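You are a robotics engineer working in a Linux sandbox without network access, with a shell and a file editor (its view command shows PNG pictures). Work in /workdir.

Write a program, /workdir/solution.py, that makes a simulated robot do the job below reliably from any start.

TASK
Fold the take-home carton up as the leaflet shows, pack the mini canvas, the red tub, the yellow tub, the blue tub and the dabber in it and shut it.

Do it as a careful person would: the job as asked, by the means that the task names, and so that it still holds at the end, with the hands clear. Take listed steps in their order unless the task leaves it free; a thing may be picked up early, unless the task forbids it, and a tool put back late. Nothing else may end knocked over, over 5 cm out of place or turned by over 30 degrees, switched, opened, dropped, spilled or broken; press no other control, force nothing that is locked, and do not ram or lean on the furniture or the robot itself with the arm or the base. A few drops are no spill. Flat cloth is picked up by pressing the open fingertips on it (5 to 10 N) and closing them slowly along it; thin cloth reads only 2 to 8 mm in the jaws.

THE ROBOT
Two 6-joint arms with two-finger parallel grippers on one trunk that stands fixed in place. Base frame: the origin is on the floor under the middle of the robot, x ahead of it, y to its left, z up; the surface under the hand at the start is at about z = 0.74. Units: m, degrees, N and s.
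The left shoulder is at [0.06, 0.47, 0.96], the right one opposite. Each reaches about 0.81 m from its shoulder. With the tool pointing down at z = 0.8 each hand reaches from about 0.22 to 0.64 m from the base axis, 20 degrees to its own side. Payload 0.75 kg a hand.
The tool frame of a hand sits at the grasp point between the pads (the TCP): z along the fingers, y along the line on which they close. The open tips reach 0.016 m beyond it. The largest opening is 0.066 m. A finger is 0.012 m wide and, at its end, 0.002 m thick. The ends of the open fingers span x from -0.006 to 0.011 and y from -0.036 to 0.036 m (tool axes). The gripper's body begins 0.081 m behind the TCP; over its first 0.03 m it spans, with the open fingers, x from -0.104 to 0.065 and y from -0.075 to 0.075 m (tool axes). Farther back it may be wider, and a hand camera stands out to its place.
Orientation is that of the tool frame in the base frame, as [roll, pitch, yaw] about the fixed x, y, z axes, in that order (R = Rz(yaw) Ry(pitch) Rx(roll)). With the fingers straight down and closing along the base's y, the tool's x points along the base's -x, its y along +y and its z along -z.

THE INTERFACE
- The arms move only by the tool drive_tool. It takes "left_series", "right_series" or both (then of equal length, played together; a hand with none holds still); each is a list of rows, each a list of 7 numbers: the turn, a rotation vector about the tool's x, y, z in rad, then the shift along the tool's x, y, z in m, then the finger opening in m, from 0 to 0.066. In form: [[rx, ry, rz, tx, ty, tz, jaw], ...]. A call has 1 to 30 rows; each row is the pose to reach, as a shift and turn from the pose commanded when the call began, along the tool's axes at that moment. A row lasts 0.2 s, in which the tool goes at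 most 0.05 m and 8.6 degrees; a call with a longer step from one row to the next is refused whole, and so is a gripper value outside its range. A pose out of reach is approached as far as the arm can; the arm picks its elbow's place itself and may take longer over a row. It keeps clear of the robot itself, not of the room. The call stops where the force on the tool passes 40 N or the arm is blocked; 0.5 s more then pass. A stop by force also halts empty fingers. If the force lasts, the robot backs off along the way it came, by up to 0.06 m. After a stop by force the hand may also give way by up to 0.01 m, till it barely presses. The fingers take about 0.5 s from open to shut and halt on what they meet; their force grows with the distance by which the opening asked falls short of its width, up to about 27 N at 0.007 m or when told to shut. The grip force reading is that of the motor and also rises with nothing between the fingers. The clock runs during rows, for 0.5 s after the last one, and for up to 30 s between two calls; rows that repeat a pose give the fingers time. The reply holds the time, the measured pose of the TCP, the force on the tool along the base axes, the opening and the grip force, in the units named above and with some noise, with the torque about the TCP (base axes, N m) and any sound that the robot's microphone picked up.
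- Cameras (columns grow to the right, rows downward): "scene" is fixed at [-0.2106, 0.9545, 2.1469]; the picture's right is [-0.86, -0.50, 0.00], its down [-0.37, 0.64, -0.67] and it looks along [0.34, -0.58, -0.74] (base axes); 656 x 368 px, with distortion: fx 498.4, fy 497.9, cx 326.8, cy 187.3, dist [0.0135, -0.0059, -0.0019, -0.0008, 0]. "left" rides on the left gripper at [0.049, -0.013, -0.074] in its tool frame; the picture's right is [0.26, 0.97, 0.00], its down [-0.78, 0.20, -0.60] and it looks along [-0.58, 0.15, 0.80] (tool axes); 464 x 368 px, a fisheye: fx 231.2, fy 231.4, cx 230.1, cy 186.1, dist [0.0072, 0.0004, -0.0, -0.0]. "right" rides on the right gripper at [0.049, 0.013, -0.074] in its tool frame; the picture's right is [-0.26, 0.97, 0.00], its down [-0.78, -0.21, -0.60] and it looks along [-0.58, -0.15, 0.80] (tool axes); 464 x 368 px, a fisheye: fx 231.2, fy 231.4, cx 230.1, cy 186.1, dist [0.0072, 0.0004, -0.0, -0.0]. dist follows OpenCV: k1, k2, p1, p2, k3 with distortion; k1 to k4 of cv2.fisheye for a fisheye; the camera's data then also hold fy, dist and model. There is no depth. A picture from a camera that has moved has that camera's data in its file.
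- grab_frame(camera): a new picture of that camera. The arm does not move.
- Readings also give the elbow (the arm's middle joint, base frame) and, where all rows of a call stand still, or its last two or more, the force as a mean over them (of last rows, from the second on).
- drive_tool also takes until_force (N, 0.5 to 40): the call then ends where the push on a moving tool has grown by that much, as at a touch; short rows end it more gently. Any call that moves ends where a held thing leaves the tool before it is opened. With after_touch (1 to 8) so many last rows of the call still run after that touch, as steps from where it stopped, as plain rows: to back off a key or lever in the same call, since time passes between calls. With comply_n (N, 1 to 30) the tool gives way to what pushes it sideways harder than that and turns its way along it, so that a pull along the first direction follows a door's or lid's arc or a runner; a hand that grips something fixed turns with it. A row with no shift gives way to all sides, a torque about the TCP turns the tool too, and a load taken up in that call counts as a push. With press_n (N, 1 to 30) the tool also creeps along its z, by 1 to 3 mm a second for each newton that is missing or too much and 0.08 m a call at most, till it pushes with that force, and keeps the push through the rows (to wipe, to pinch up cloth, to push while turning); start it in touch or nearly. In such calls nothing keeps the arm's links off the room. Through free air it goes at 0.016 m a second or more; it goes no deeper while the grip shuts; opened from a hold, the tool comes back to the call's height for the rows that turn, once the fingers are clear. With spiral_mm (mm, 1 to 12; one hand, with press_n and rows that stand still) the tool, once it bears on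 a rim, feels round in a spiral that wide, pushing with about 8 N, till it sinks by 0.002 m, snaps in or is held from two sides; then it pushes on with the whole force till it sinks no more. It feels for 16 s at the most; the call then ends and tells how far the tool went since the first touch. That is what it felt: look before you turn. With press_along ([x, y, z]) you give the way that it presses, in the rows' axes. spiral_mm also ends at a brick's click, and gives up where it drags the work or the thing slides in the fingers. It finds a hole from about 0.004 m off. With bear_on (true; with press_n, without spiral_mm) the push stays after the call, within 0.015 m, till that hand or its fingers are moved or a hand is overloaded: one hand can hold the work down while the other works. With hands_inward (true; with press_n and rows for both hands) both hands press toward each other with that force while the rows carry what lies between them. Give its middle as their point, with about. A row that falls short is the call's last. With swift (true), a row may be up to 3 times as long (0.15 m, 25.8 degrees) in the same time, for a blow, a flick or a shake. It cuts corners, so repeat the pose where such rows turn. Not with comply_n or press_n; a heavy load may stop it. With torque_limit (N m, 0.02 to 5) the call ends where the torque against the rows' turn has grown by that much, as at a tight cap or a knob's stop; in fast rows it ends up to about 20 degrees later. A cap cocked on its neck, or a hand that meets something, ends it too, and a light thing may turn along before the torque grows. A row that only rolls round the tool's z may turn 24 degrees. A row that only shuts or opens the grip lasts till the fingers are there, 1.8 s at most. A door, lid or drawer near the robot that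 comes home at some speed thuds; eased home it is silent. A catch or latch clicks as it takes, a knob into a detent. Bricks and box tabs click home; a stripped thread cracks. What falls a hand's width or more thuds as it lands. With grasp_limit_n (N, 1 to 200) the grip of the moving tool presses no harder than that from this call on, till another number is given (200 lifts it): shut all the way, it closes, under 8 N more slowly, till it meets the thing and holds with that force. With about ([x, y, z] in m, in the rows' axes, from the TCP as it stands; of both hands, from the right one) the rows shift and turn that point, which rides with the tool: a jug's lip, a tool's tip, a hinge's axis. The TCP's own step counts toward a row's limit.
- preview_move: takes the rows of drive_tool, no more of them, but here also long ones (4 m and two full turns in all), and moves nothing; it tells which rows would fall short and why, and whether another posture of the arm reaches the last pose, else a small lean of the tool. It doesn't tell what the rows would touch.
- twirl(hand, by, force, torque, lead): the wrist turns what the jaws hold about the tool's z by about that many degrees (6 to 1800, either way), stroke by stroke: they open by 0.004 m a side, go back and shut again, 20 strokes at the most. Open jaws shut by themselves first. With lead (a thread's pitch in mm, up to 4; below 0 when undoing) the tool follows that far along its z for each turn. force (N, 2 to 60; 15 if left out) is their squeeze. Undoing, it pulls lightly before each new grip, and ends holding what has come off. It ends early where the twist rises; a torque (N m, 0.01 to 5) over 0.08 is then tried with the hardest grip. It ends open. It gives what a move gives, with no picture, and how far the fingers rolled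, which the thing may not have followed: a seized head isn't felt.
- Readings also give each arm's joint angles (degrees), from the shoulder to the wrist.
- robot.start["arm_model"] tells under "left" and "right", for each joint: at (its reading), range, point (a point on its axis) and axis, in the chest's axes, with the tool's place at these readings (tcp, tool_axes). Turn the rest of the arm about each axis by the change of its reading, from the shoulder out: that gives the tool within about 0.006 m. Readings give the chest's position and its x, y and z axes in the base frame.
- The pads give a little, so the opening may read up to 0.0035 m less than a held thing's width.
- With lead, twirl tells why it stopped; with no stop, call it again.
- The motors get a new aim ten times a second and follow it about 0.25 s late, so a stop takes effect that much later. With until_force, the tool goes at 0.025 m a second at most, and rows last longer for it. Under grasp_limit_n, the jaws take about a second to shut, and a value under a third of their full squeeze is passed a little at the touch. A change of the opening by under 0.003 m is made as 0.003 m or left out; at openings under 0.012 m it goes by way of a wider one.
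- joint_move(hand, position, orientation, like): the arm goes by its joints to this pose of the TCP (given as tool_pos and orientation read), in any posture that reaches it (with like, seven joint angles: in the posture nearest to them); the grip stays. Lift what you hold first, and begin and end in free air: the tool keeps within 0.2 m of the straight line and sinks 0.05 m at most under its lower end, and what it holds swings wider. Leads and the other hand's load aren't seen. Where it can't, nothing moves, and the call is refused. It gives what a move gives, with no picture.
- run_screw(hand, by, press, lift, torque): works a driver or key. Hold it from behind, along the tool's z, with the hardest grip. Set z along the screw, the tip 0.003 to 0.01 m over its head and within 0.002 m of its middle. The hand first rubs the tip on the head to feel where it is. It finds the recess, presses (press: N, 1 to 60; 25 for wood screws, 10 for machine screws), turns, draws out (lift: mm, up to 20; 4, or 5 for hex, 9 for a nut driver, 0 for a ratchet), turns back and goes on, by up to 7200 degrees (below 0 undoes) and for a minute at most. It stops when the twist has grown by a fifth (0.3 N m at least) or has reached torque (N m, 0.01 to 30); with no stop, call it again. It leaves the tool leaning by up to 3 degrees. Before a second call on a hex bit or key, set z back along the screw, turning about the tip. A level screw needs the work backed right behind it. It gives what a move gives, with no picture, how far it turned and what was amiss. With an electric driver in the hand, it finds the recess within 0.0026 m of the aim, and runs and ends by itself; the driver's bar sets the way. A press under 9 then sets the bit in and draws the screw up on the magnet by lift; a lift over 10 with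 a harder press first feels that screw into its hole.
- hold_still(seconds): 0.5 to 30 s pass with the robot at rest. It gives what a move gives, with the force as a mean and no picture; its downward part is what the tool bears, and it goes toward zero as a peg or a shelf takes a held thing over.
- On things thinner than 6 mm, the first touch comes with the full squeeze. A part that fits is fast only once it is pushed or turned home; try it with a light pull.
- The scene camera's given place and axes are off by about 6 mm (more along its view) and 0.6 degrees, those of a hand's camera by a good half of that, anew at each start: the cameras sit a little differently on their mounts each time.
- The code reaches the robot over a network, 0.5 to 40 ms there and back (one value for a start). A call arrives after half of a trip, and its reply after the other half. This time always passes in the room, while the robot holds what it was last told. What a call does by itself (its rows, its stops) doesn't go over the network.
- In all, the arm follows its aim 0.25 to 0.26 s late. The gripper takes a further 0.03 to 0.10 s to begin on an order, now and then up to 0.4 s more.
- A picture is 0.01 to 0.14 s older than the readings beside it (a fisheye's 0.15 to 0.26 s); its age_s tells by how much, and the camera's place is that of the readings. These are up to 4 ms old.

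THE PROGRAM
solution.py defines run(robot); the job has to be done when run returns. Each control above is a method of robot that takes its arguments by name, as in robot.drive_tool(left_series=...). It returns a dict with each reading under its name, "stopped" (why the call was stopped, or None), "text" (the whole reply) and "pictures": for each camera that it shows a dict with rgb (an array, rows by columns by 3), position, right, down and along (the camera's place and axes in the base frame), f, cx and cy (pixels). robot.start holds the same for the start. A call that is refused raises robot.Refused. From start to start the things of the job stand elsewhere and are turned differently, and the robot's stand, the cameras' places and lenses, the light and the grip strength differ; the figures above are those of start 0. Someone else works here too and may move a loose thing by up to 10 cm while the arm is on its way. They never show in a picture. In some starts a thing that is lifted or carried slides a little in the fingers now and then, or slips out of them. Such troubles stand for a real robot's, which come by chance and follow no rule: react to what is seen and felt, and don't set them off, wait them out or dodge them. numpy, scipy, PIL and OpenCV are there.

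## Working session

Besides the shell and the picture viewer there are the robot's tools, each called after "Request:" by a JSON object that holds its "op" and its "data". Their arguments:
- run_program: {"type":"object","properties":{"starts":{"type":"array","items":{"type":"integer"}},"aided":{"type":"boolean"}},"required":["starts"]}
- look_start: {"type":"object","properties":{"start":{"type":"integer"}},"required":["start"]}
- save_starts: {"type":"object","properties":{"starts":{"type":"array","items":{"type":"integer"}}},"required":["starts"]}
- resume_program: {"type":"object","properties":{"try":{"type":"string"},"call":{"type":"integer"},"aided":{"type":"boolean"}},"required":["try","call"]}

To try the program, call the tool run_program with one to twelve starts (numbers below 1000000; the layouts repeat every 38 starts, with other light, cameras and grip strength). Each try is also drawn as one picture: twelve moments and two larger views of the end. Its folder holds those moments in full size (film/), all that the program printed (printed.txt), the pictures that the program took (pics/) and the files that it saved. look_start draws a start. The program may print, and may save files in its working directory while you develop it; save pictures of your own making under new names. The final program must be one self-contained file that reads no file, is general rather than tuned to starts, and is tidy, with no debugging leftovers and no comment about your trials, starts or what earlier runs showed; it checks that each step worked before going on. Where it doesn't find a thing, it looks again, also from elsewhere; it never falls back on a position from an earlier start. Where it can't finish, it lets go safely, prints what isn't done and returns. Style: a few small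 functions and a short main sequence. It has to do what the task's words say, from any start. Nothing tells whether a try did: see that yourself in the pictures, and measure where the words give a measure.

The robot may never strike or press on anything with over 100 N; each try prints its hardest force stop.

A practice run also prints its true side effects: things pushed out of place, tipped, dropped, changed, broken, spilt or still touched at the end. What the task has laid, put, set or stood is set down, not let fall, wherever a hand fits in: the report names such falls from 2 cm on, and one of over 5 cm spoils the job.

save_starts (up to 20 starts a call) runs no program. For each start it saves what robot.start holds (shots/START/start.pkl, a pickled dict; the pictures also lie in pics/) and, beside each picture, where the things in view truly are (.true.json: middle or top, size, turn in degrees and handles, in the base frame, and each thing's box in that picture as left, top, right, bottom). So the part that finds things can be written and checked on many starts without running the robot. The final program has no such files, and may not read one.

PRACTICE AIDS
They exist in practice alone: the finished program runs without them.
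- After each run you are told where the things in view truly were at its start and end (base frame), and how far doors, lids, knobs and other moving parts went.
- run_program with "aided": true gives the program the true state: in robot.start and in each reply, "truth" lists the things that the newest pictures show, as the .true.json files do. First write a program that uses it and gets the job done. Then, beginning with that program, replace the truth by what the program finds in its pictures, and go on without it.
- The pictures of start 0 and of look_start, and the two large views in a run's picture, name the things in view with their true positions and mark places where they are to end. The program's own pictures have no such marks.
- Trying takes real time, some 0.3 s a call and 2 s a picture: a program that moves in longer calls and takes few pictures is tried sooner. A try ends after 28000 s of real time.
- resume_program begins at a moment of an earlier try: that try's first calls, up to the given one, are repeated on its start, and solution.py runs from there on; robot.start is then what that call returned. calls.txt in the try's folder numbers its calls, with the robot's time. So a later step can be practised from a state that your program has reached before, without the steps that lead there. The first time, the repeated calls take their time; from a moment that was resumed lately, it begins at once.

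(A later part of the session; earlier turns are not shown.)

```bash
cd /workdir && cat src/09_fold.py
```

```text
# ---------------------------------------------------------------- Folding
# Each action first plans and yields its score; only if it is taken further does it move the arms. Before it touches the
# carton it tells the rig which crease angles it may leave behind.

CREASE_MOMENT = 170.
OVERBEND = dict(side=141, front=141, wing=172, flap=114)


def moment(angle, rest):
    """What it takes, in N mm, to hold a crease at an angle."""
    return CREASE_MOMENT * np.clip((angle - rest) / (14 + max(rest, 0) / 1.5), 0, 1)


def span(name):
    return SPAN[name.rstrip('LR')]


def expect(rig, name, *angles, **others):
    rig.outcomes = [{name: angle, **others} for angle in angles]


def moved(move, row, push=STILL):
    return move @ row[0], row[1], move[:3, :3] @ row[2] + push


def swung(rig, name, row, angle):
    """A row carried round a crease that lies on the table."""
    carton = rig.belief.carton()
    point, turn = apply(carton, PANELS[name][1]), rot(carton[:3, :3] @ PANELS[name][2], angle)
    return moved(pose(turn, point - turn @ point), row)


def grip_row(st, radius, gap=0., clear=0.):
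    """The fingers on both faces of a standing flap."""
    angle = st.rig.angle(st.name)
    p = (radius + clear) * way(angle)
    return st.row(0, p.real, p.imag - 1.4, gap, angle - 90)


def slide(rig, target):
    """Puts a fingertip into two opposite notches of the flat blank, and takes it over the table between them."""
    notches = {'left': ('back', -104, 54.5, 8.5, 17), 'right': ('front', 94.6, 57.7, 13, 9)}

    def row(st, out, height, force=0.):
        _, along, seat, dx, dy = notches[st.hand]
        k = st.along / along
        return st.row(0, seat + out * dx, height, 0, y=k * out * dy, push=-force * np.array([0.84, 0.54 * k, 1]))

    def stance(hand, k, beside=()):
        def path(st): return [moved(m, row(st, 0.5, 0)) for m in (np.eye(4), target @ inv(rig.belief.carton()))]
        st = choose(rig, hand, notches[hand][0], path, [k * notches[hand][1]], (0, -12, -24, -34), (-30, -15, 0, 15, 30), 0.08, beside)
        before, after = (apply(T, TIP)[0] - rig.near_edge for T, _, _ in path(st))
        st.score -= 30 * (before < 0.01 and after > max(-0.01, before))
        return st, path(st)

    pairs = [(right, stance('left', k, rows)[0]) for k in (1, -1) for right, rows in [stance('right', k)]]
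    both = max(pairs, key=lambda pair: min(st.score for st in pair))
    yield min(st.score for st in both) if max(rig.belief.angles().values()) < 25 else -np.inf
    approach(rig, {st: (row(st, 1, 0), 50) for st in both})
    rig.enter({st.hand: row(st, 1, 10) for st in both}, 0.003)
    rig.outcomes = [{}]
    rig.drive({st.hand: [row(st, 1, -2.8, 0.5), row(st, 0.5, -2.8, 1.5), row(st, 0, -2.8, 2)] for st in both})
    move = target @ inv(rig.belief.carton())
    drag = {hand: unit((move @ rig.wanted(hand) - rig.wanted(hand))[:3, 3]) for hand in HANDS}
    rig.drive({st.hand: [moved(move, row(st, 0, -2.8, 2), drag[st.hand])] for st in both}, 0.012, 2.5)
    rig.belief = rig.belief.placed(target)
    rig.drive({st.hand: [moved(move, row(st, *at)) for at in ((0.25, -1), (0.7, 4), (0.7, 15))] for st in both})


def carry(rig, target):
    """Takes the carton by a standing side and draws it over the table."""
    def path(st):
        move, held = target @ inv(rig.belief.carton()), grip_row(st, 26)
        over = [moved(raised(m, 3), held) for m in (np.eye(4), move)] + [moved(move, held)]
        return [grip_row(st, 26, 30)], [held] * 2, over, [moved(move, grip_row(st, 26, 30, clear)) for clear in (0, 40)]

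    st = max((choose(rig, hand, name, lambda st: sum(path(st), []), [along], cost=0.05) for name in ('sideL', 'sideR') if rig.angle(name) > 55
              for hand, along in (('right', 20), ('left', 45))), key=lambda st: st.score)
    yield st.score
    approach(rig, {st: (path(st)[0][0], 40)})
    first, grip, over, off = path(st)
    st.enter(first[0])
    rig.outcomes = [{}]
    rig.drive({st.hand: grip}, grasp_limit_n=16)
    rig.drive({st.hand: over}, 0.015, 3)
    rig.belief = rig.belief.placed(target)
    rig.drive({st.hand: off})


def free_edge(rig, name):
    """How far a flap's free edge is from its crease, and at what angle. The front wall's is that of its lip."""
    parts = ('front', 'top', 'inner') if name == 'front' else (name,)
    edge = sum(span(part) * way(rig.angle(*parts[:k + 1])) for k, part in enumerate(parts))
    return abs(edge), np.angle(edge, deg=True)


def edge_row(st, angle, overlap=0., inward=0., up=0., down=0., back=0., lift=0.):
    """The outer finger against a flap's cut edge, with the tip by overlap below it. inward and up push in the flap's axes."""
    edge = (free_edge(st.rig, st.name)[0] - 1.4j) * way(max(0, angle))
    push = (-inward + 1j * up) * way(angle) - 1j * down
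    x = edge.real + back + overlap * np.tan(np.radians(max(-12, angle - 90)))
    return st.row(1, x, edge.imag - 1.4 - overlap + lift, 62, push=np.array([push.real, 0, push.imag]))


def start_flap(rig, name, hand, alongs, hold):
    """Lifts a flat flap by the friction of a fingertip on its cut edge, so that it stays a little off the table."""
    length = free_edge(rig, name)[0]
    push = np.clip(370 / length, 5.5, 8.5) + rig.tried['start_flap'] % 3

    def rise(st, *angles): return [edge_row(st, angle, 0, push, moment(angle, 0) / length) for angle in angles]

    team = Team(rig, hand, name, lambda st: rise(st, 0, 22, 45), alongs, hold, tilts=(-7,), leans=(-16, -8, 0, 8, 16), cost=0.5)
    yield team.score
    st = team.worker
    team.begin(edge_row(st, 0, back=5, lift=5), reading=29)
    st.enter(edge_row(st, 0, back=7, lift=6))
    st.look()
    st.enter(edge_row(st, 0, back=5, lift=4))
    expect(rig, name, 2, 10, 20)
    team.work([edge_row(st, 0, down=down, back=back) for down, back in ((3.5, 4), (7, 3))])
    team.work([edge_row(st, 0, 0, share * push, 0, 7, back) for share, back in ((0, -1), (0.7, 0), (1, 0), (1, 0))], tag='edge')
    team.work([edge_row(st, 0, 0, push, 0, 3.5)] + rise(st, 1, 4, 9, 16, 24, 33, 42, 44, 44), tag='up')
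    team.work([edge_row(st, 25, 0, 0.7 * push), edge_row(st, 18, back=4), edge_row(st, 18, back=14)])


def scoop(rig, name, hand, alongs, hold):
    """Gets under a started flap's edge and stands it up."""
    team = Team(rig, hand, name, lambda st: [edge_row(st, angle, angle / 8) for angle in (0, 45, 98)], alongs, hold,
                tilts=(-7,), leans=(-25, -16, -8, 0, 8, 16, 25), cost=0.3)
    yield min(team.score, next(lay(rig, name, hand, alongs, hold))) if name == 'sideR' else team.score
    st, (length, start) = team.worker, free_edge(rig, name)
    under = np.clip(length * sind(start) - 1, 0, 13)

    def at(angle, load=1., more=0., **place):
        inward = np.interp(angle, [25, 45, 70, 90], [7, 5, 2, 0]) * (48 / length) ** 0.5 + more
        return edge_row(st, angle, np.interp(angle, [52, 85], [under, 13]), load * inward, load * moment(angle, start) / length, **place)

    team.begin(at(start, 0, back=5, lift=5))
    st.enter(at(start, 0, back=6, lift=3))
    expect(rig, name, start, 14, 28, 45, 58)
    team.work([at(start, 0, back=4), at(start, 0, back=-1), at(start), at(start + 2), at(start + 6)], tag='edge')
    more = 0.
    for angles in np.array_split(steps(start + 11, max(start + 20, 56), 6), 2):
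        more = np.clip(more + 0.6 * (norm(team.arm.push) - 1.8 * team.arm.grip), -1, 4)
        team.work([at(angle, more=more) for angle in angles], tag='scoop')
    team.work([at(angle) for angle in (*steps(angles[-1] + 7, 98, 8), 98)], 4, tag='scoop')
    rig.wait(1.5)
    team.work([st.row(1, 12, length - 6, 62), st.row(1, length / 2, length + 14, 62), st.row(1, length + 8, length + 10, 62)])


def lay(rig, name, hand, alongs, hold):
    """Presses a raised flap over with the back of the shut fingers, so far that it springs back to where it is wanted."""
    length, top = span(name), min(172, OVERBEND[name.rstrip('LR')] + 3 * min(3, rig.tried['lay']))

    def path(st, start):
        def at(angle, load=1., back=0., lift=0.):
            tilt = np.clip((angle - 80) / 2, max(st.tilt, -12), 18)
            face = max(angle, 112 + tilt)
            p = (length - 1.4j) * way(angle) - np.interp(angle, [90, 130], [17, 9]) * way(face) + 2.2 * sind(face)
            force = load * moment(angle, start) / length / cosd(face - angle) * np.interp(angle, [125, 135], [1, 1.25])
            return st.row(-1, p.real + back, p.imag - 1.4 + lift, 0, tilt - st.tilt, force * np.array([-sind(face), 0, cosd(face)]))
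        return at(start, 0, 8), [at(angle) for angle in (*steps(start, top, 11), top)], [at(0.8 * top, 0.4), at(0.58 * top, 0), at(0.52 * top, 0, 6, 25)]

    team = Team(rig, hand, name, lambda st: path(st, 50)[1], alongs, hold, tilts=(-10, 0))
    yield team.score
    team.begin(path(team.worker, rig.angle(name))[0])
    first, over, back = path(team.worker, rig.angle(name))
    team.worker.enter(first)
    ears = {ear + name[-1]: -4 for ear in ('fear', 'bear') if name.startswith('side')}
    expect(rig, name, 8, 45, 63, 80, 96, **ears)
    team.work(over, 4, tag='lay')
    rig.wait(3.5)
    team.work(back)


def fold_ear(rig, name, hand, height=21):
    """The inner finger walks an ear round its crease, then the jaws press it toward the side wall."""
    side, tight = 'side' + name[-1], name.startswith('bear') or rig.tried['fold_ear']
    along = 93.3 if name.startswith('bear') else -93.3
    on = Y * np.sign(along) * (1 if name[-1] == 'R' else -1)

    def path(st):
        wall, start = rig.angle(side), rig.angle(name)
        up, out = np.array([cosd(wall), 0, sind(wall)]), np.array([sind(wall), 0, -cosd(wall)])

        def at(angle, load=1., lift=0.):
            radius, face = np.interp(angle, [0, 70, 130], [47, 39, 37]), cosd(angle) * out + sind(angle) * on
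            p = (height + lift) * up + radius * (cosd(angle) * on - sind(angle) * out) + face * (1.4 + st.bulge(-1, -face, 44 - height))
            force = -load * 0.3 * moment(angle, start) / radius * (face if angle < 95 else 1.3 * on)
            return st.row(-1, p[0], p[2] - 1.4, np.clip(4 - p @ out + np.interp(angle, [70, 110], [15, 0]), 12, 66), push=force, y=p[1])

        inside, gap = height * up - 5 * out, 7 if tight else 16.5
        pinch = st.row(-1, inside[0] + 7 - gap, inside[2] - 1.4, gap, y=-31 * on[1], jaw=0 if tight else gap)
        return [at(start - 14, 0)] + [at(angle) for angle in steps(start, 135, 13)], [pinch] * 2, [at(135, 0.7), at(110, 0.3), at(80, 0), at(75, 0, 35)]

    def prop(st): return 1.4 + st.bulge(1, X, 46 / cosd(st.lean)) - 47 * cosd(84)

    team = Team(rig, hand, side, lambda st: sum(path(st)[:2], []), [along], (side, [-k * along for k in (0.6, 0.35, 0.8)], prop), (0, -15, 12),
                tilts=(-15, -8, 0), leans=(-42, *LEANS, 42))
    yield team.score
    team.begin(path(team.worker)[0][0])
    around, pinch, back = path(team.worker)
    team.worker.enter(around[0])
    expect(rig, name, -8, 20, 45, 68, 88, **{side: rig.angle(side)})
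    team.work(around[1:], 6, tag=name)
    for _ in range(4):
        team.work(pinch, grasp_limit_n=16, tag='pinch')
        if team.arm.gap < pinch[0][1] + 0.002 or team.arm.grip > 12:
            break
    if tight:
        rig.wait(1.5)
    team.work(back)


def crease_lip(rig):
    """Takes the lip of the half raised front wall by its faces, pushes the wall down on the table by it and bends it over."""
    def path(st):
        def at(wall, lip, gap=0., clear=0., down=0., tilt=None):
            p = (SPAN['front'] - 2) * way(wall) + clear * way(wall + lip)
            return st.row(0, p.real, p.imag - 1.4, gap, (wall + lip - 90 if tilt is None else tilt) - st.tilt, -down * Z)
        wall, lip, end = rig.angle('front'), rig.angle('top', 'inner'), st.tilt + 90
        first = max(wall + lip, 60)
        around = [at(wall, lip, 50, clear, tilt=first - 90) for clear in (64, 0)]
        bend = [at(angle, first - angle, down=4) for angle in np.linspace(wall, 8, 5)] + [at(7, angle - 7, down=5) for angle in np.linspace(first, end, 5)]
        return (around, [at(wall, lip, tilt=first - 90)] * 2, bend,
                [at(8, 0.7 * end, down=4)] + [at(32, 0.52 * end, *off) for off in ((0, 0), (44, 0), (44, 58))])

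    st = max((choose(rig, hand, 'front', lambda st: sum(path(st), []), [0], (26, 18), (0, -8, 8, -18, 18)) for hand in HANDS), key=lambda st: st.score)
    yield st.score
    approach(rig, {st: (path(st)[0][0], 10)})
    (over, first), grip, bend, off = path(st)
    st.enter(over)
    st.enter(first)
    rig.outcomes = [dict(front=front, top=top, inner=inner) for front, top, inner in ((16, 52, 2), (16, 28, 2), (16, 75, 2), (38, 52, 2), (40, 5, 2))]
    rig.drive({st.hand: grip}, grasp_limit_n=14)
    rig.state('grip', st.hand) #dev
    rig.drive({st.hand: bend[:5]})
    rig.state('down', st.hand) #dev
    rig.drive({st.hand: bend[5:]})
    rig.state('bend', st.hand) #dev
    rig.wait(3)
    rig.drive({st.hand: off})


def raised_row(row, mm):
    return raised(row[0], mm), *row[1:]


def lip_row(st, wall, lip, overlap, tilt, gap, inward=0., down=0., back=0.):
    """The inner fingertip on the outside of what hangs on a wall (the front's lip or the lid), by overlap short of its end.
    The outer one stands by gap behind the wall; with no gap the fingers are shut."""
    top, length = (SPAN['top'], SPAN['inner']) if st.name == 'front' else (0, SPAN['lid'])
    edge, slope = SPAN[st.name] * way(wall) + top * way(wall + lip / 2) + (length - 1.4j) * way(wall + lip), max(wall + lip, 112 + tilt)
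    p = edge - min(overlap, (edge.imag - 2) / max(sind(slope), 0.01)) * way(slope) + back
    gap = 0 if gap is None else np.clip(gap + (1.4 + (p * way(-wall)).imag) / sind(wall - tilt), 0, 64)
    return st.row(-1, p.real, p.imag - 1.4, gap, tilt, np.array([-inward, 0, -down]))


# Arguments of lip_row: wall, lip, overlap, tilt, gap, inward, down.
RAISE = [(30, 20, 22, -45, None, 0.5, 0), (55, 12, 22, -45, None, 0.5, 0), (72, 10, 30, -48, None, 0.5, 0), (78, 10, 100, -50, None, 1, 0),
         (80, 10, 158, -50, None, 2, 0), (89, 10, 162, -50, None, 3, 0)]
AJAR = 66
TRAY = dict.fromkeys(('sideL', 'sideR', 'fearL', 'fearR', 'front', 'top', 'inner'), 90)
CLOSED = dict.fromkeys(('bearL', 'bearR', 'back', 'lid', 'wingL', 'wingR', 'flap'), 90)


def wall_row(st, angle, load=1., back=0.):
    """The shut fingers behind the top of the front wall."""
    top = (SPAN['front'] - 1.4j) * way(angle)
    p = top - min(11, top.imag - 2) * way(max(angle, 66)) + back
    force = load * moment(angle, st.rig.angle('front')) / 42 * 1j * way(max(angle, 55))
    return st.row(-1, p.real, p.imag - 1.4, 0, -46, np.array([force.real, 0, force.imag]))


def roll_path(st):
    """The inner finger turns the lip over, the outer one stands the wall up, and the inner one rolls the lip down and hooks its edge."""
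    def at(wall, lip, gap, load=1., back=0.):
        overlap, tilt, inward, down = (np.interp(wall + lip, [100, 148, 170, 197, 215], column)
                                       for column in ([19, 19, 21, 25, 17], [-44, -56, -42, -18, -6], [1, 3, 0, 0, 1], [0, 1.5, 4, 7, 6]))
        return lip_row(st, wall, lip, overlap, tilt, gap, load * inward, load * down, back)

    wall, lip = max(32, st.rig.angle('front')), st.rig.angle('top', 'inner')
    if lip < 135:
        rows = [at(wall, lip, 30, 0, back) for back in (-12j * way(wall + lip), 0)]
        rows += [at(angle, lip + more, gap) for angle, more, gap in ((58, 8, 26), (68, 16, 18), (76, 20, 9), (83, 16, 0), (88, 14, 0)) if angle > wall]
        rows += [at(89, angle, 0) for angle in (66, 80, 93, 108, 125) if angle > lip + 18]
    else:
        rows = [st.row(-1, -38, z, 50) for z in (60, 28)]
    return rows + [st.row(-1, -29.6, z, 31, push=np.array([-1, 0, -down]), jaw=30) for z, down in ((20, 6), (10, 6), (1, 4), (0, 3))]


def roll_front(rig):
    """Stands the front wall up, rolls it over the ears and squeezes it till its tabs click into their slots."""
    team = Team(rig, 'right', 'front', roll_path, [0], ('front', [0, -20, 20, -40, 40], 150), later=TRAY, leans=(-18, -8, 0, 8))
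    yield team.score
    st, arm = team.worker, team.arm
    def astride(z, gap, down=0.): return st.row(0, -3.4, z, gap, push=-down * Z)
    def squeeze(jaw): team.work([st.row(1, 1.4, 0, max(9.6, arm.gap * 1000 - 3), push=-2 * Z, jaw=jaw)] * 2, grasp_limit_n=200, tag=f'jaw {jaw:.1f}')

    team.begin(roll_path(st)[0])
    if rig.angle('front') < 32:
        wall, lip = rig.angle('front'), dict(top=rig.angle('top'), inner=rig.angle('inner'))
        rig.drive({st.hand: [raised_row(wall_row(st, wall, 0, 40), 40)]})
        st.enter(wall_row(st, wall, 0, 14))
        expect(rig, 'front', 16, 30, 44, **lip)
        team.work([wall_row(st, angle) for angle in (*steps(wall, 88, 10), 88)], 4, tag='wall')
        rig.wait(2)
        team.work([wall_row(st, 60, 0), wall_row(st, 45, 0, 15), raised_row(wall_row(st, 45, 0, 20), 50)])
        st.look(guesses=rig.outcomes, shift=0.005)
    first, *over = roll_path(st)
    st.enter(first)
    rig.outcomes = [TRAY] + [dict(zip(('front', 'top', 'inner'), angles)) for angles in ((80, 75, 65), (60, 60, 45), (50, 40, 20), (30, 15, 8), (10, 0, 0))]
    team.work(over, 2, tag='over')
    team.work([st.row(1, 1.4, 0, jaw, push=-2 * Z) for jaw in (25, 20, 16)], tag='pinch')
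    while arm.gap > 0.0091 and arm.jaw > 0.002:
        squeeze(arm.jaw * 1000 - 3.1)
    for jaw in min(8.6, arm.gap * 1000) + np.array([0.4, -2.8, 0.4]):
        squeeze(jaw)
    team.work([astride(0, 14, 2), astride(0, 24, 2), astride(4, 24), astride(50, 30), astride(85, 66)], tag='up')
    st.look(guesses=rig.outcomes, shift=0.005)
    if rig.angle('front', 'top', 'inner') > 250:
        st.enter(astride(58, 0))
        team.work([astride(49, 0, 4)])
        bear(rig, st.hand, 30)
        team.work([astride(50, 0), astride(60, 0)])


def lift_lid(rig, top=56):
    """Takes the lid's flap and lifts the lid by it, pulling it straight, so that it stays off the table."""
    def path(st):
        grip = grip_row(st, 20)
        up = [swung(rig, 'back', (*grip[:2], 2.5 * st.frame[:3, 0]), angle) for angle in (*np.linspace(4, top, 9), 0.7 * top, 0.4 * top)]
        return [grip_row(st, 20, 30, 45), grip_row(st, 20, 30)], [grip] * 2, up, [swung(rig, 'back', grip_row(st, 20, 34, clear), 0.4 * top) for clear in (0, 0, 50)]

    team = Team(rig, 'left', 'flap', lambda st: sum(path(st), []), [0], ('sideL', [-30, -10], 91))
    yield team.score
    team.begin(path(team.worker)[0][0], 10, 18)
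    around, grip, up, off = path(team.worker)
    for row in around:
        team.worker.enter(row)
    rig.outcomes = [dict(back=back, lid=lid, flap=rig.angle('flap')) for back, lid in ((0, 0), (10, -2), (5, 12), (20, 0))]
    team.work(grip, grasp_limit_n=12, tag='grip')
    team.work(up, tag='lid')
    team.work(off)


def lid_path(st):
    """The shut fingers get under the lid's end, slide down to its crease as it rises, and press the back wall against its ears."""
    wall, lid = st.rig.angle('back'), st.rig.angle('lid')
    if wall + lid > 86:
        return [lip_row(st, wall, lid, 170, -48, None, back=32)] + [lip_row(st, angle, lid + 4, 170, -48, None, 3) for angle in steps(wall, 90, 10)[1:]]
    behind_flap = 18 + SPAN['flap'] * max(0, cosd(wall + lid + st.rig.angle('flap')))
    rows = [lip_row(st, wall, lid, 22, -45, None, back=back) for back in (behind_flap, 0)]
    return rows + [lip_row(st, *row) for row in RAISE if row[0] + row[1] > wall + lid + 2]


def raise_back(rig):
    """Stands the back wall up against its ears, and lets it come back as far as it will."""
    team = Team(rig, 'left', 'back', lid_path, [0], ('sideL', [-30, -10], 91), later=dict(back=90, lid=30), leans=(0, *LEANS))
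    yield team.score
    st = team.worker
    team.begin(lid_path(st)[0], 50, 18)
    first, *rows = lid_path(st)
    st.enter(first)
    rig.outcomes = [dict(back=back, lid=lid) for back, lid in ((46, 2), (35, 18), (36, 0), (20, 15), (8, 35), (10, 0))]
    team.work(rows, 3, tag='raise')
    rig.wait(2.5)
    team.work([lip_row(st, *at, -45, None) for at in ((80, 8, 150), (72, 8, 80), (55, 6, 40))] + [st.row(-1, 190, 170, 0, -45), st.row(-1, 190, 240, 0, -35)])


def lid_row(st, lid, down=0., inward=0., clear=0., tilt=-37., gap=64):
    """The inner fingertip on the lid, and the outer one behind the back wall."""
    p = 46.6j + (min(54, 50 / sind(lid)) - 1.4j) * way(90 + lid) + clear * (1 + 1j)
    return st.row(-1, p.real, p.imag, gap, tilt, np.array([-inward, 0, -down]))


def before_wall(st, x, z=38, gap=0):
    return st.row(1, x, z, gap, -45)


def watching(st):
    """A row from which the hand's camera sees the whole front of the carton."""
    T, jaw, push = before_wall(st, 70, 90, 66)
    return shifted(T, 0.05 * T[:3, 0]), jaw, push


def tuck_row(st, lid, flap, push=0., down=0.):
    """The back of the shut fingers on the outside of the lid's flap."""
    p = SPAN['lid'] * way(90 - lid) - 193 + 46.6j + (30 + 3.5j) * way(90 - lid - flap)
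    return st.row(1, p.real, p.imag, 0, -34, np.array([-push, 0, -down]))


def tuck(rig, front, back):
    """The right hand presses the flap in and takes it down behind the front wall, while the left one backs the carton."""
    lid, rest = rig.angle('back', 'lid') - 90, rig.angle('flap')
    front.enter(tuck_row(front, lid, rest - 22))
    rig.state('first', 'right', 'left') #dev
    for part in ([(lid, rest, 0, 0), (lid, 85, 2.5, 0), (lid, 100, 4, 0)], [(max(lid, 73), 114, 7, 0.5)], [(78, 112, 7.5, 1), (81, 109, 7.5, 2), (82, 108, 6, 3)]):
        rig.drive({'right': [tuck_row(front, *at) for at in part], 'left': [lid_row(back, AJAR + at[0] - lid, 3 + at[3], at[2]) for at in part]}, 0.012)
        for arm in rig.arm.values():
            arm.catch_up(0.5, 1)
        rig.state('tuck', 'right', 'left', both=1) #dev
    rig.drive({'right': [tuck_row(front, 82, 104, 3, 3)] * 2, 'left': [lid_row(back, 86, 9, 3)] * 2})
    rig.state('tuck', 'right', 'left', both=1) #dev
    rig.drive({'right': [before_wall(front, -7, 52), before_wall(front, 10, 62), watching(front)], 'left': [lid_row(back, 84, 5, push) for push in (3, 1, 0)]})
    rig.state('in', 'right', 'left') #dev


def shut(rig, _):
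    """The left hand swings the lid over, while the right one backs the carton; the flap is tucked in, and the lid pressed home.
    The flap springs against the front wall, and that keeps the lid shut."""
    def swing(st):
        lid = np.clip(rig.angle('lid') + 10, 38, AJAR)
        over = [lip_row(st, 90, lid - 8, 145, -46, None, 2.5, 1)]
        astride = [lid_row(st, lid, 2.5, 2, tilt=lid - 83, gap=gap) for gap in (0, 64)]
        return lid_path(st) + over + astride + [lid_row(st, angle, 3, 1.5, tilt=tilt) for angle, tilt in np.linspace((lid, lid - 83), (AJAR, -37), 4)[1:]]

    def look(*guesses):
        rig.belief = rig.belief.guessing(dict(back=89), 1).guessing(dict(flap=rest), 3)
        rig.check(*HANDS, guesses=guesses, shift=0.004)
        for st in (front, back):
            st.locate(rig.belief.frames())

    leans = (0, -8, 8, -18, 18)
    front = choose(rig, 'right', 'front', lambda st: [before_wall(st, 2), watching(st), tuck_row(st, AJAR, 50), tuck_row(st, 83, 108, 9)], [0], leans=leans)
    back = choose(rig, 'left', 'back', lambda st: swing(st) + [lid_row(st, 90, 10)], [0], leans=leans, later=CLOSED)
    yield min(front.score, back.score)
    approach(rig, {front: (before_wall(front, 8), 40), back: (swing(back)[0], 50)})
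    (first, *rows), rest = swing(back), rig.angle('flap')
    rig.enter({'right': before_wall(front, 8), 'left': first})
    front.enter(before_wall(front, 2.5))
    rig.outcomes = [CLOSED] + [dict(back=wall, lid=lid, flap=rest) for wall, lid in ((88, 82), (72, 70), (52, 52), (48, 35), (44, 12))]
    for k in range(0, len(rows), 3):
        rig.drive({'left': rows[k:k + 3]})
        rig.state('swing', 'left', 'right') #dev
        if (rig.tool('left') - rig.wanted('left'))[2, 3] > 0.012:
            rig.drive({'left': [lid_row(back, 40, clear=clear) for clear in (0, 10, 40)]})
            raise Upset('the lid is blocked')
        rig.arm['left'].catch_up(0.4, 1)
    rig.drive({'right': [before_wall(front, 25), watching(front)]})
    look(*(dict(lid=AJAR + more) for more in (-14, -7, 0, 7, 15)))
    mark(rig, 'ajar') #dev
    if 52 < rig.angle('lid') < 77:
        tuck(rig, front, back)
        look(dict(lid=85, flap=92), dict(lid=77, flap=85), dict(lid=80, flap=50))
    if rig.angle('lid', 'flap') > 160:
        rig.drive({'left': [lid_row(back, 90, 6), lid_row(back, 90, 10)]})
        rig.state('home', 'left') #dev
        rig.wait(5)
    rig.drive({'left': [lid_row(back, min(88, rig.angle('lid')), clear=clear) for clear in (3, 15, 45)]})
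    rig.state('off', 'left') #dev
```

```bash
cd /workdir && cat src/11_job.py
```

```text
# ---------------------------------------------------------------- The job

GOOD, MOVE_COST, HOPELESS = 4, 2.5, -14

# For each flap: the hand that folds it, its place along the crease, places for the other hand, and how far inside that one holds.
FLAPS = dict(sideR=('right', -15, [0, 15], 134), sideL=('right', -15, [0, 15], 134),
             wingL=('left', 250, [0, -15], 128), wingR=('left', 250, [0, -15], 128),
             flap=('left', 0, [0, -20, 20], 145), front=('right', 0, [0, -20, 20], 140))


def stand(rig, name):
    """The next action toward standing a flap up."""
    hand, along, beside, inside = FLAPS[name]
    angle, height = rig.angle(name), free_edge(rig, name)[0] * sind(free_edge(rig, name)[1])
    if angle > 38:
        apart = np.sign(beside[-1]) * (name != 'flap')
        return lay(rig, name, hand, along - apart * np.array([30, 45, 10]), (name, along + apart * np.array([55, 35, 75]), inside - 20 * abs(apart)))
    scoops_ahead = rig.tried['scoop'] - rig.tried['start_flap']
    action = start_flap if height < (8 if scoops_ahead > 1 else 4 if scoops_ahead > -2 else 2) else scoop
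    return action(rig, name, hand, [along], (name, along + np.array(beside), inside))


def turn_in(rig, name):
    return fold_ear(rig, name, 'right' if name.startswith('fear') else 'left')


def make_front(rig, name):
    wall, lip = rig.angle(name), rig.angle('top', 'inner')
    if wall + lip < 36:
        return stand(rig, name)
    return crease_lip(rig) if lip < 42 - 6 * rig.tried['crease_lip'] else roll_front(rig)


def make_back(rig, name):
    return lift_lid(rig) if rig.angle(name, 'lid') < 5 and rig.tried['lift_lid'] < 2 + rig.tried['raise_back'] else raise_back(rig)


def rolled(rig, name): return min(258, rig.angle(name, 'top', 'inner')) + 5 * min(1, rig.clicks)
def lifted(rig, name): return rig.angle(name, 'lid')
def packed(rig, name): return name in rig.things and in_carton(rig, rig.things[name])
def closed(rig, name): return min(rig.angle('back', name) - 90, rig.angle('back') + 4, rig.angle('flap') + 50)


# A step takes actions till its progress reaches aim, or after some repeats least. It is taken up again if its progress
# falls below keep before its stage is over. home is where the carton best lies for it.
Step = collections.namedtuple('Step', 'what name action progress aim least keep home')
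STAGES = [[*(Step('the sides', name, stand, Rig.angle, 75, 69, 60, (0.39, -0.11, 5)) for name in ('sideR', 'sideL')),
           *(Step('the ears', name, turn_in, Rig.angle, 65, 55, 45, (0.385, -0.07, 6)) for name in ('fearR', 'fearL')),
           *(Step('the ears', name, turn_in, Rig.angle, 84, 76, 0, (0.385, -0.07, 6)) for name in ('bearR', 'bearL')),
           Step('the front wall', 'front', make_front, rolled, 262, 257, 0, (0.4, -0.08, 0))],
          [*(Step('the wings', name, stand, Rig.angle, 88, 85, 80, (0.385, -0.15, 0)) for name in ('wingL', 'wingR')),
           Step('the flap', 'flap', stand, Rig.angle, 55, 50, 40, (0.385, -0.15, 0)),
           *(Step('the back wall', name, turn_in, Rig.angle, 80, 74, 70, (0.385, -0.085, 0)) for name in ('bearR', 'bearL'))],
          [Step('the back wall', 'back', make_back, lifted, 40, 30, 0, (0.385, -0.085, 0))],
          [Step('the ' + name, name, pack, packed, 1, 1, 1, (0.385, -0.085, 0)) for name in PLACES],
          [Step('the lid', 'lid', shut, closed, 85, 83, 0, (0.385, -0.085, 0))]]


def survey(rig):
    """Finds the blank, the table's edge and the boards."""
    views = views_from(rig, STATIONS[1]) + views_from(rig, STATIONS[0])
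    for hand, camera in rig.camera.items():
        camera.tint = table_tint([view for view in views if view.hand == hand])
    T = find(views[:2], carton_shape({}), np.array([0.43, -0.1, TABLE_Z]), 0.2, range(-48, 49, 4), 0.005)[1]
    rig.belief = rig.belief.placed(T)
    if not rig.adopt(views, [rig.belief]):
        recover(rig)
    rig.near_edge, rig.far_edge = table_edge(views), max(rig.far_edge, rig.belief.points()[:, 0].max() + 0.01)
    for view in views[2:]:
        score, T = find([view], [('board', BOARD)], [0.48, 0, TABLE_Z] + 0.41 * OUTWARD[view.hand], 0.22, range(0, 180, 6), 0.004)
        print(f' board {score:.2f}', T[:2, 3].round(3), round(yaw_of(T)), 'edge', round(rig.near_edge, 3)) #dev
        rig.boards += [T] * int(score > 0.25)


def suspected(rig, T):
    """The states in which the last action may have left a carton that lies at about T."""
    loose = rig.belief.placed(T, 0.008).guessing(rig.belief.angles(), 2.5).guessing(rig.locked, 1.5)
    return [loose.guessing(outcome) for outcome in (*filter(None, rig.outcomes), {})]


def recover(rig):
    """Gets both hands clear, and finds the carton again from one station after another."""
    rig.retreat()
    for station in STATIONS[1:] + STATIONS[:1]:
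        try:
            views, was = views_from(rig, station), rig.belief.carton()
        except Upset:
            rig.retreat()
            continue
        T = find(views, carton_shape(rig.belief.angles()), was[:3, 3], 0.15, yaw_of(was) + np.arange(-48, 49, 4), 0.005)[1]
        if rig.adopt(views, suspected(rig, was) + suspected(rig, T)):
            return
    raise GaveUp("the carton can't be made out")


def review(rig):
    """Lifts the hands off the carton and looks at what has become of it."""
    for hand in sorted(HANDS, key=lambda hand: norm(rig.arm[hand].push)):
        rig.withdraw([hand])
    views = rig.views(HANDS)
    if not rig.adopt(views, suspected(rig, rig.belief.carton())):
        raise Upset('the carton does not look as expected')
    before = rig.belief.angles() #dev
    rig.belief = rig.belief.mended(views, rig.locked)
    for n in HINGES: abs(before[n] - rig.angle(n)) > 6 and print('MENDED', n, round(before[n]), round(rig.angle(n)), rig.truth.get(n, {}).get('now')) #dev


def perform(rig, plan):
    rig.doing = plan.__name__
    try:
        next(plan, None)
        if rig.outcomes:
            review(rig)
    except Upset as why:
        print('UPSET', rig.robot.n, why) #dev
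        recover(rig)
    rig.report() #dev
    rig.tried[rig.doing] += 1
    rig.outcomes = []


def rating(rig, plan):
    rig.doing = plan.__name__
    return next(plan)


def move_carton(rig, target):
    return (carry if max(rig.angle('sideL'), rig.angle('sideR')) > 55 else slide)(rig, target)


def better_place(rig, step, score):
    """A free place near the step's home where its next action would go clearly better than here, if there is one."""
    real, here = rig.belief, rig.belief.carton()
    card, home = apply(inv(here), real.points()[::5]), np.array([max(step.home[0], rig.near_edge + 0.09), *step.home[1:]])
    def at(cell): return on_table(*home + np.multiply(cell, [0.02, 0.02, 10]))
    def free(T): return rig.off_boards(apply(T, card)) > 6 and T[0, 3] > rig.near_edge + 0.05 and apply(T, card)[:, 0].max() < rig.far_edge

    cells = [cell for cell in itertools.product(range(-2, 4), range(-5, 6), range(-3, 4)) if free(at(cell)) and free(between(here, at(cell), 0.6))]
    values, best = {}, (0, 0, 0)
    while cells and len(values) < 10 and values.get(best, -np.inf) < GOOD:
        cell = min(cells, key=lambda cell: norm(np.subtract(cell, best)) + 0.3 * norm(cell))
        cells.remove(cell)
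        rig.belief = real.placed(at(cell))
        value, rig.belief = rating(rig, step.action(rig, step.name)), real
        values[cell] = min(value, rating(rig, move_carton(rig, at(cell))) + GOOD) if value > score + MOVE_COST else value
        best = max(values, key=values.get)
    print(f' here {score:.1f};', *(f'{cell} {value:.1f}'.replace(', ', ',') for cell, value in values.items())) #dev
    return at(best) if values.get(best, -np.inf) > score + MOVE_COST else None


def attempt(rig, step):
    """Takes a step's next action, after moving the carton if the arms can't do it well where it lies."""
    for may_move in (True, True, False):
        mark(rig, step) #dev
        plan = step.action(rig, step.name)
        score = rating(rig, plan)
        target = better_place(rig, step, score) if may_move and score < GOOD - MOVE_COST else None
        if target is None:
            break
        move = move_carton(rig, target)
        rating(rig, move)
        print('MOVE', move.__name__, target[:2, 3].round(3), round(yaw_of(target))) #dev
        perform(rig, move)
    if score < HOPELESS:
        raise GaveUp(f'the hands have no way to get at {step.what}')
    print('ACT', step.name, plan.__name__, round(score, 1)) #dev
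    perform(rig, plan)


def work_through(rig, stage):
    """Works at the first step of a stage that is not done, or has come undone, till none is left."""
    tried = collections.defaultdict(collections.Counter)
    while True:
        step = next((step for step in stage if step.progress(rig, step.name) < rig.bars.get(step, step.aim)), None)
        rig.bars.update({done: done.keep for done in stage[:stage.index(step) if step else None]})
        if step is None:
            return
        rig.tried = tried[step]
        if rig.tried['attempts'] >= 20:
            raise GaveUp(f'{step.what} failed time after time')
        rig.tried['attempts'] += 1
        attempt(rig, step)
        rig.bars[step] = np.interp(rig.tried[rig.doing], [1, 3], [step.aim, step.least])


def stand_back(rig):
    """Puts back whatever is still held, and parks the hands."""
    try:
        for hand, arm in rig.arm.items():
            if arm.load:
                rig.travel({hand: raised(arm.load.taken_at, 50)})
                set_down(rig, hand, arm.load.taken_at)
        rig.withdraw()
        rig.travel({})
    except Upset:
        rig.retreat()


def run(robot):
    rig = Rig(robot)
    try:
        survey(rig)
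        for stage in STAGES:
            work_through(rig, stage)
            rig.locked = TRAY
    except (GaveUp, Upset) as why:
        to_do = (step.what for stage in STAGES for step in stage if rig.bars.get(step) != step.keep)
        print(f'Stopped: {why}. Not done:', ', '.join(dict.fromkeys(to_do)))
    stand_back(rig)
```

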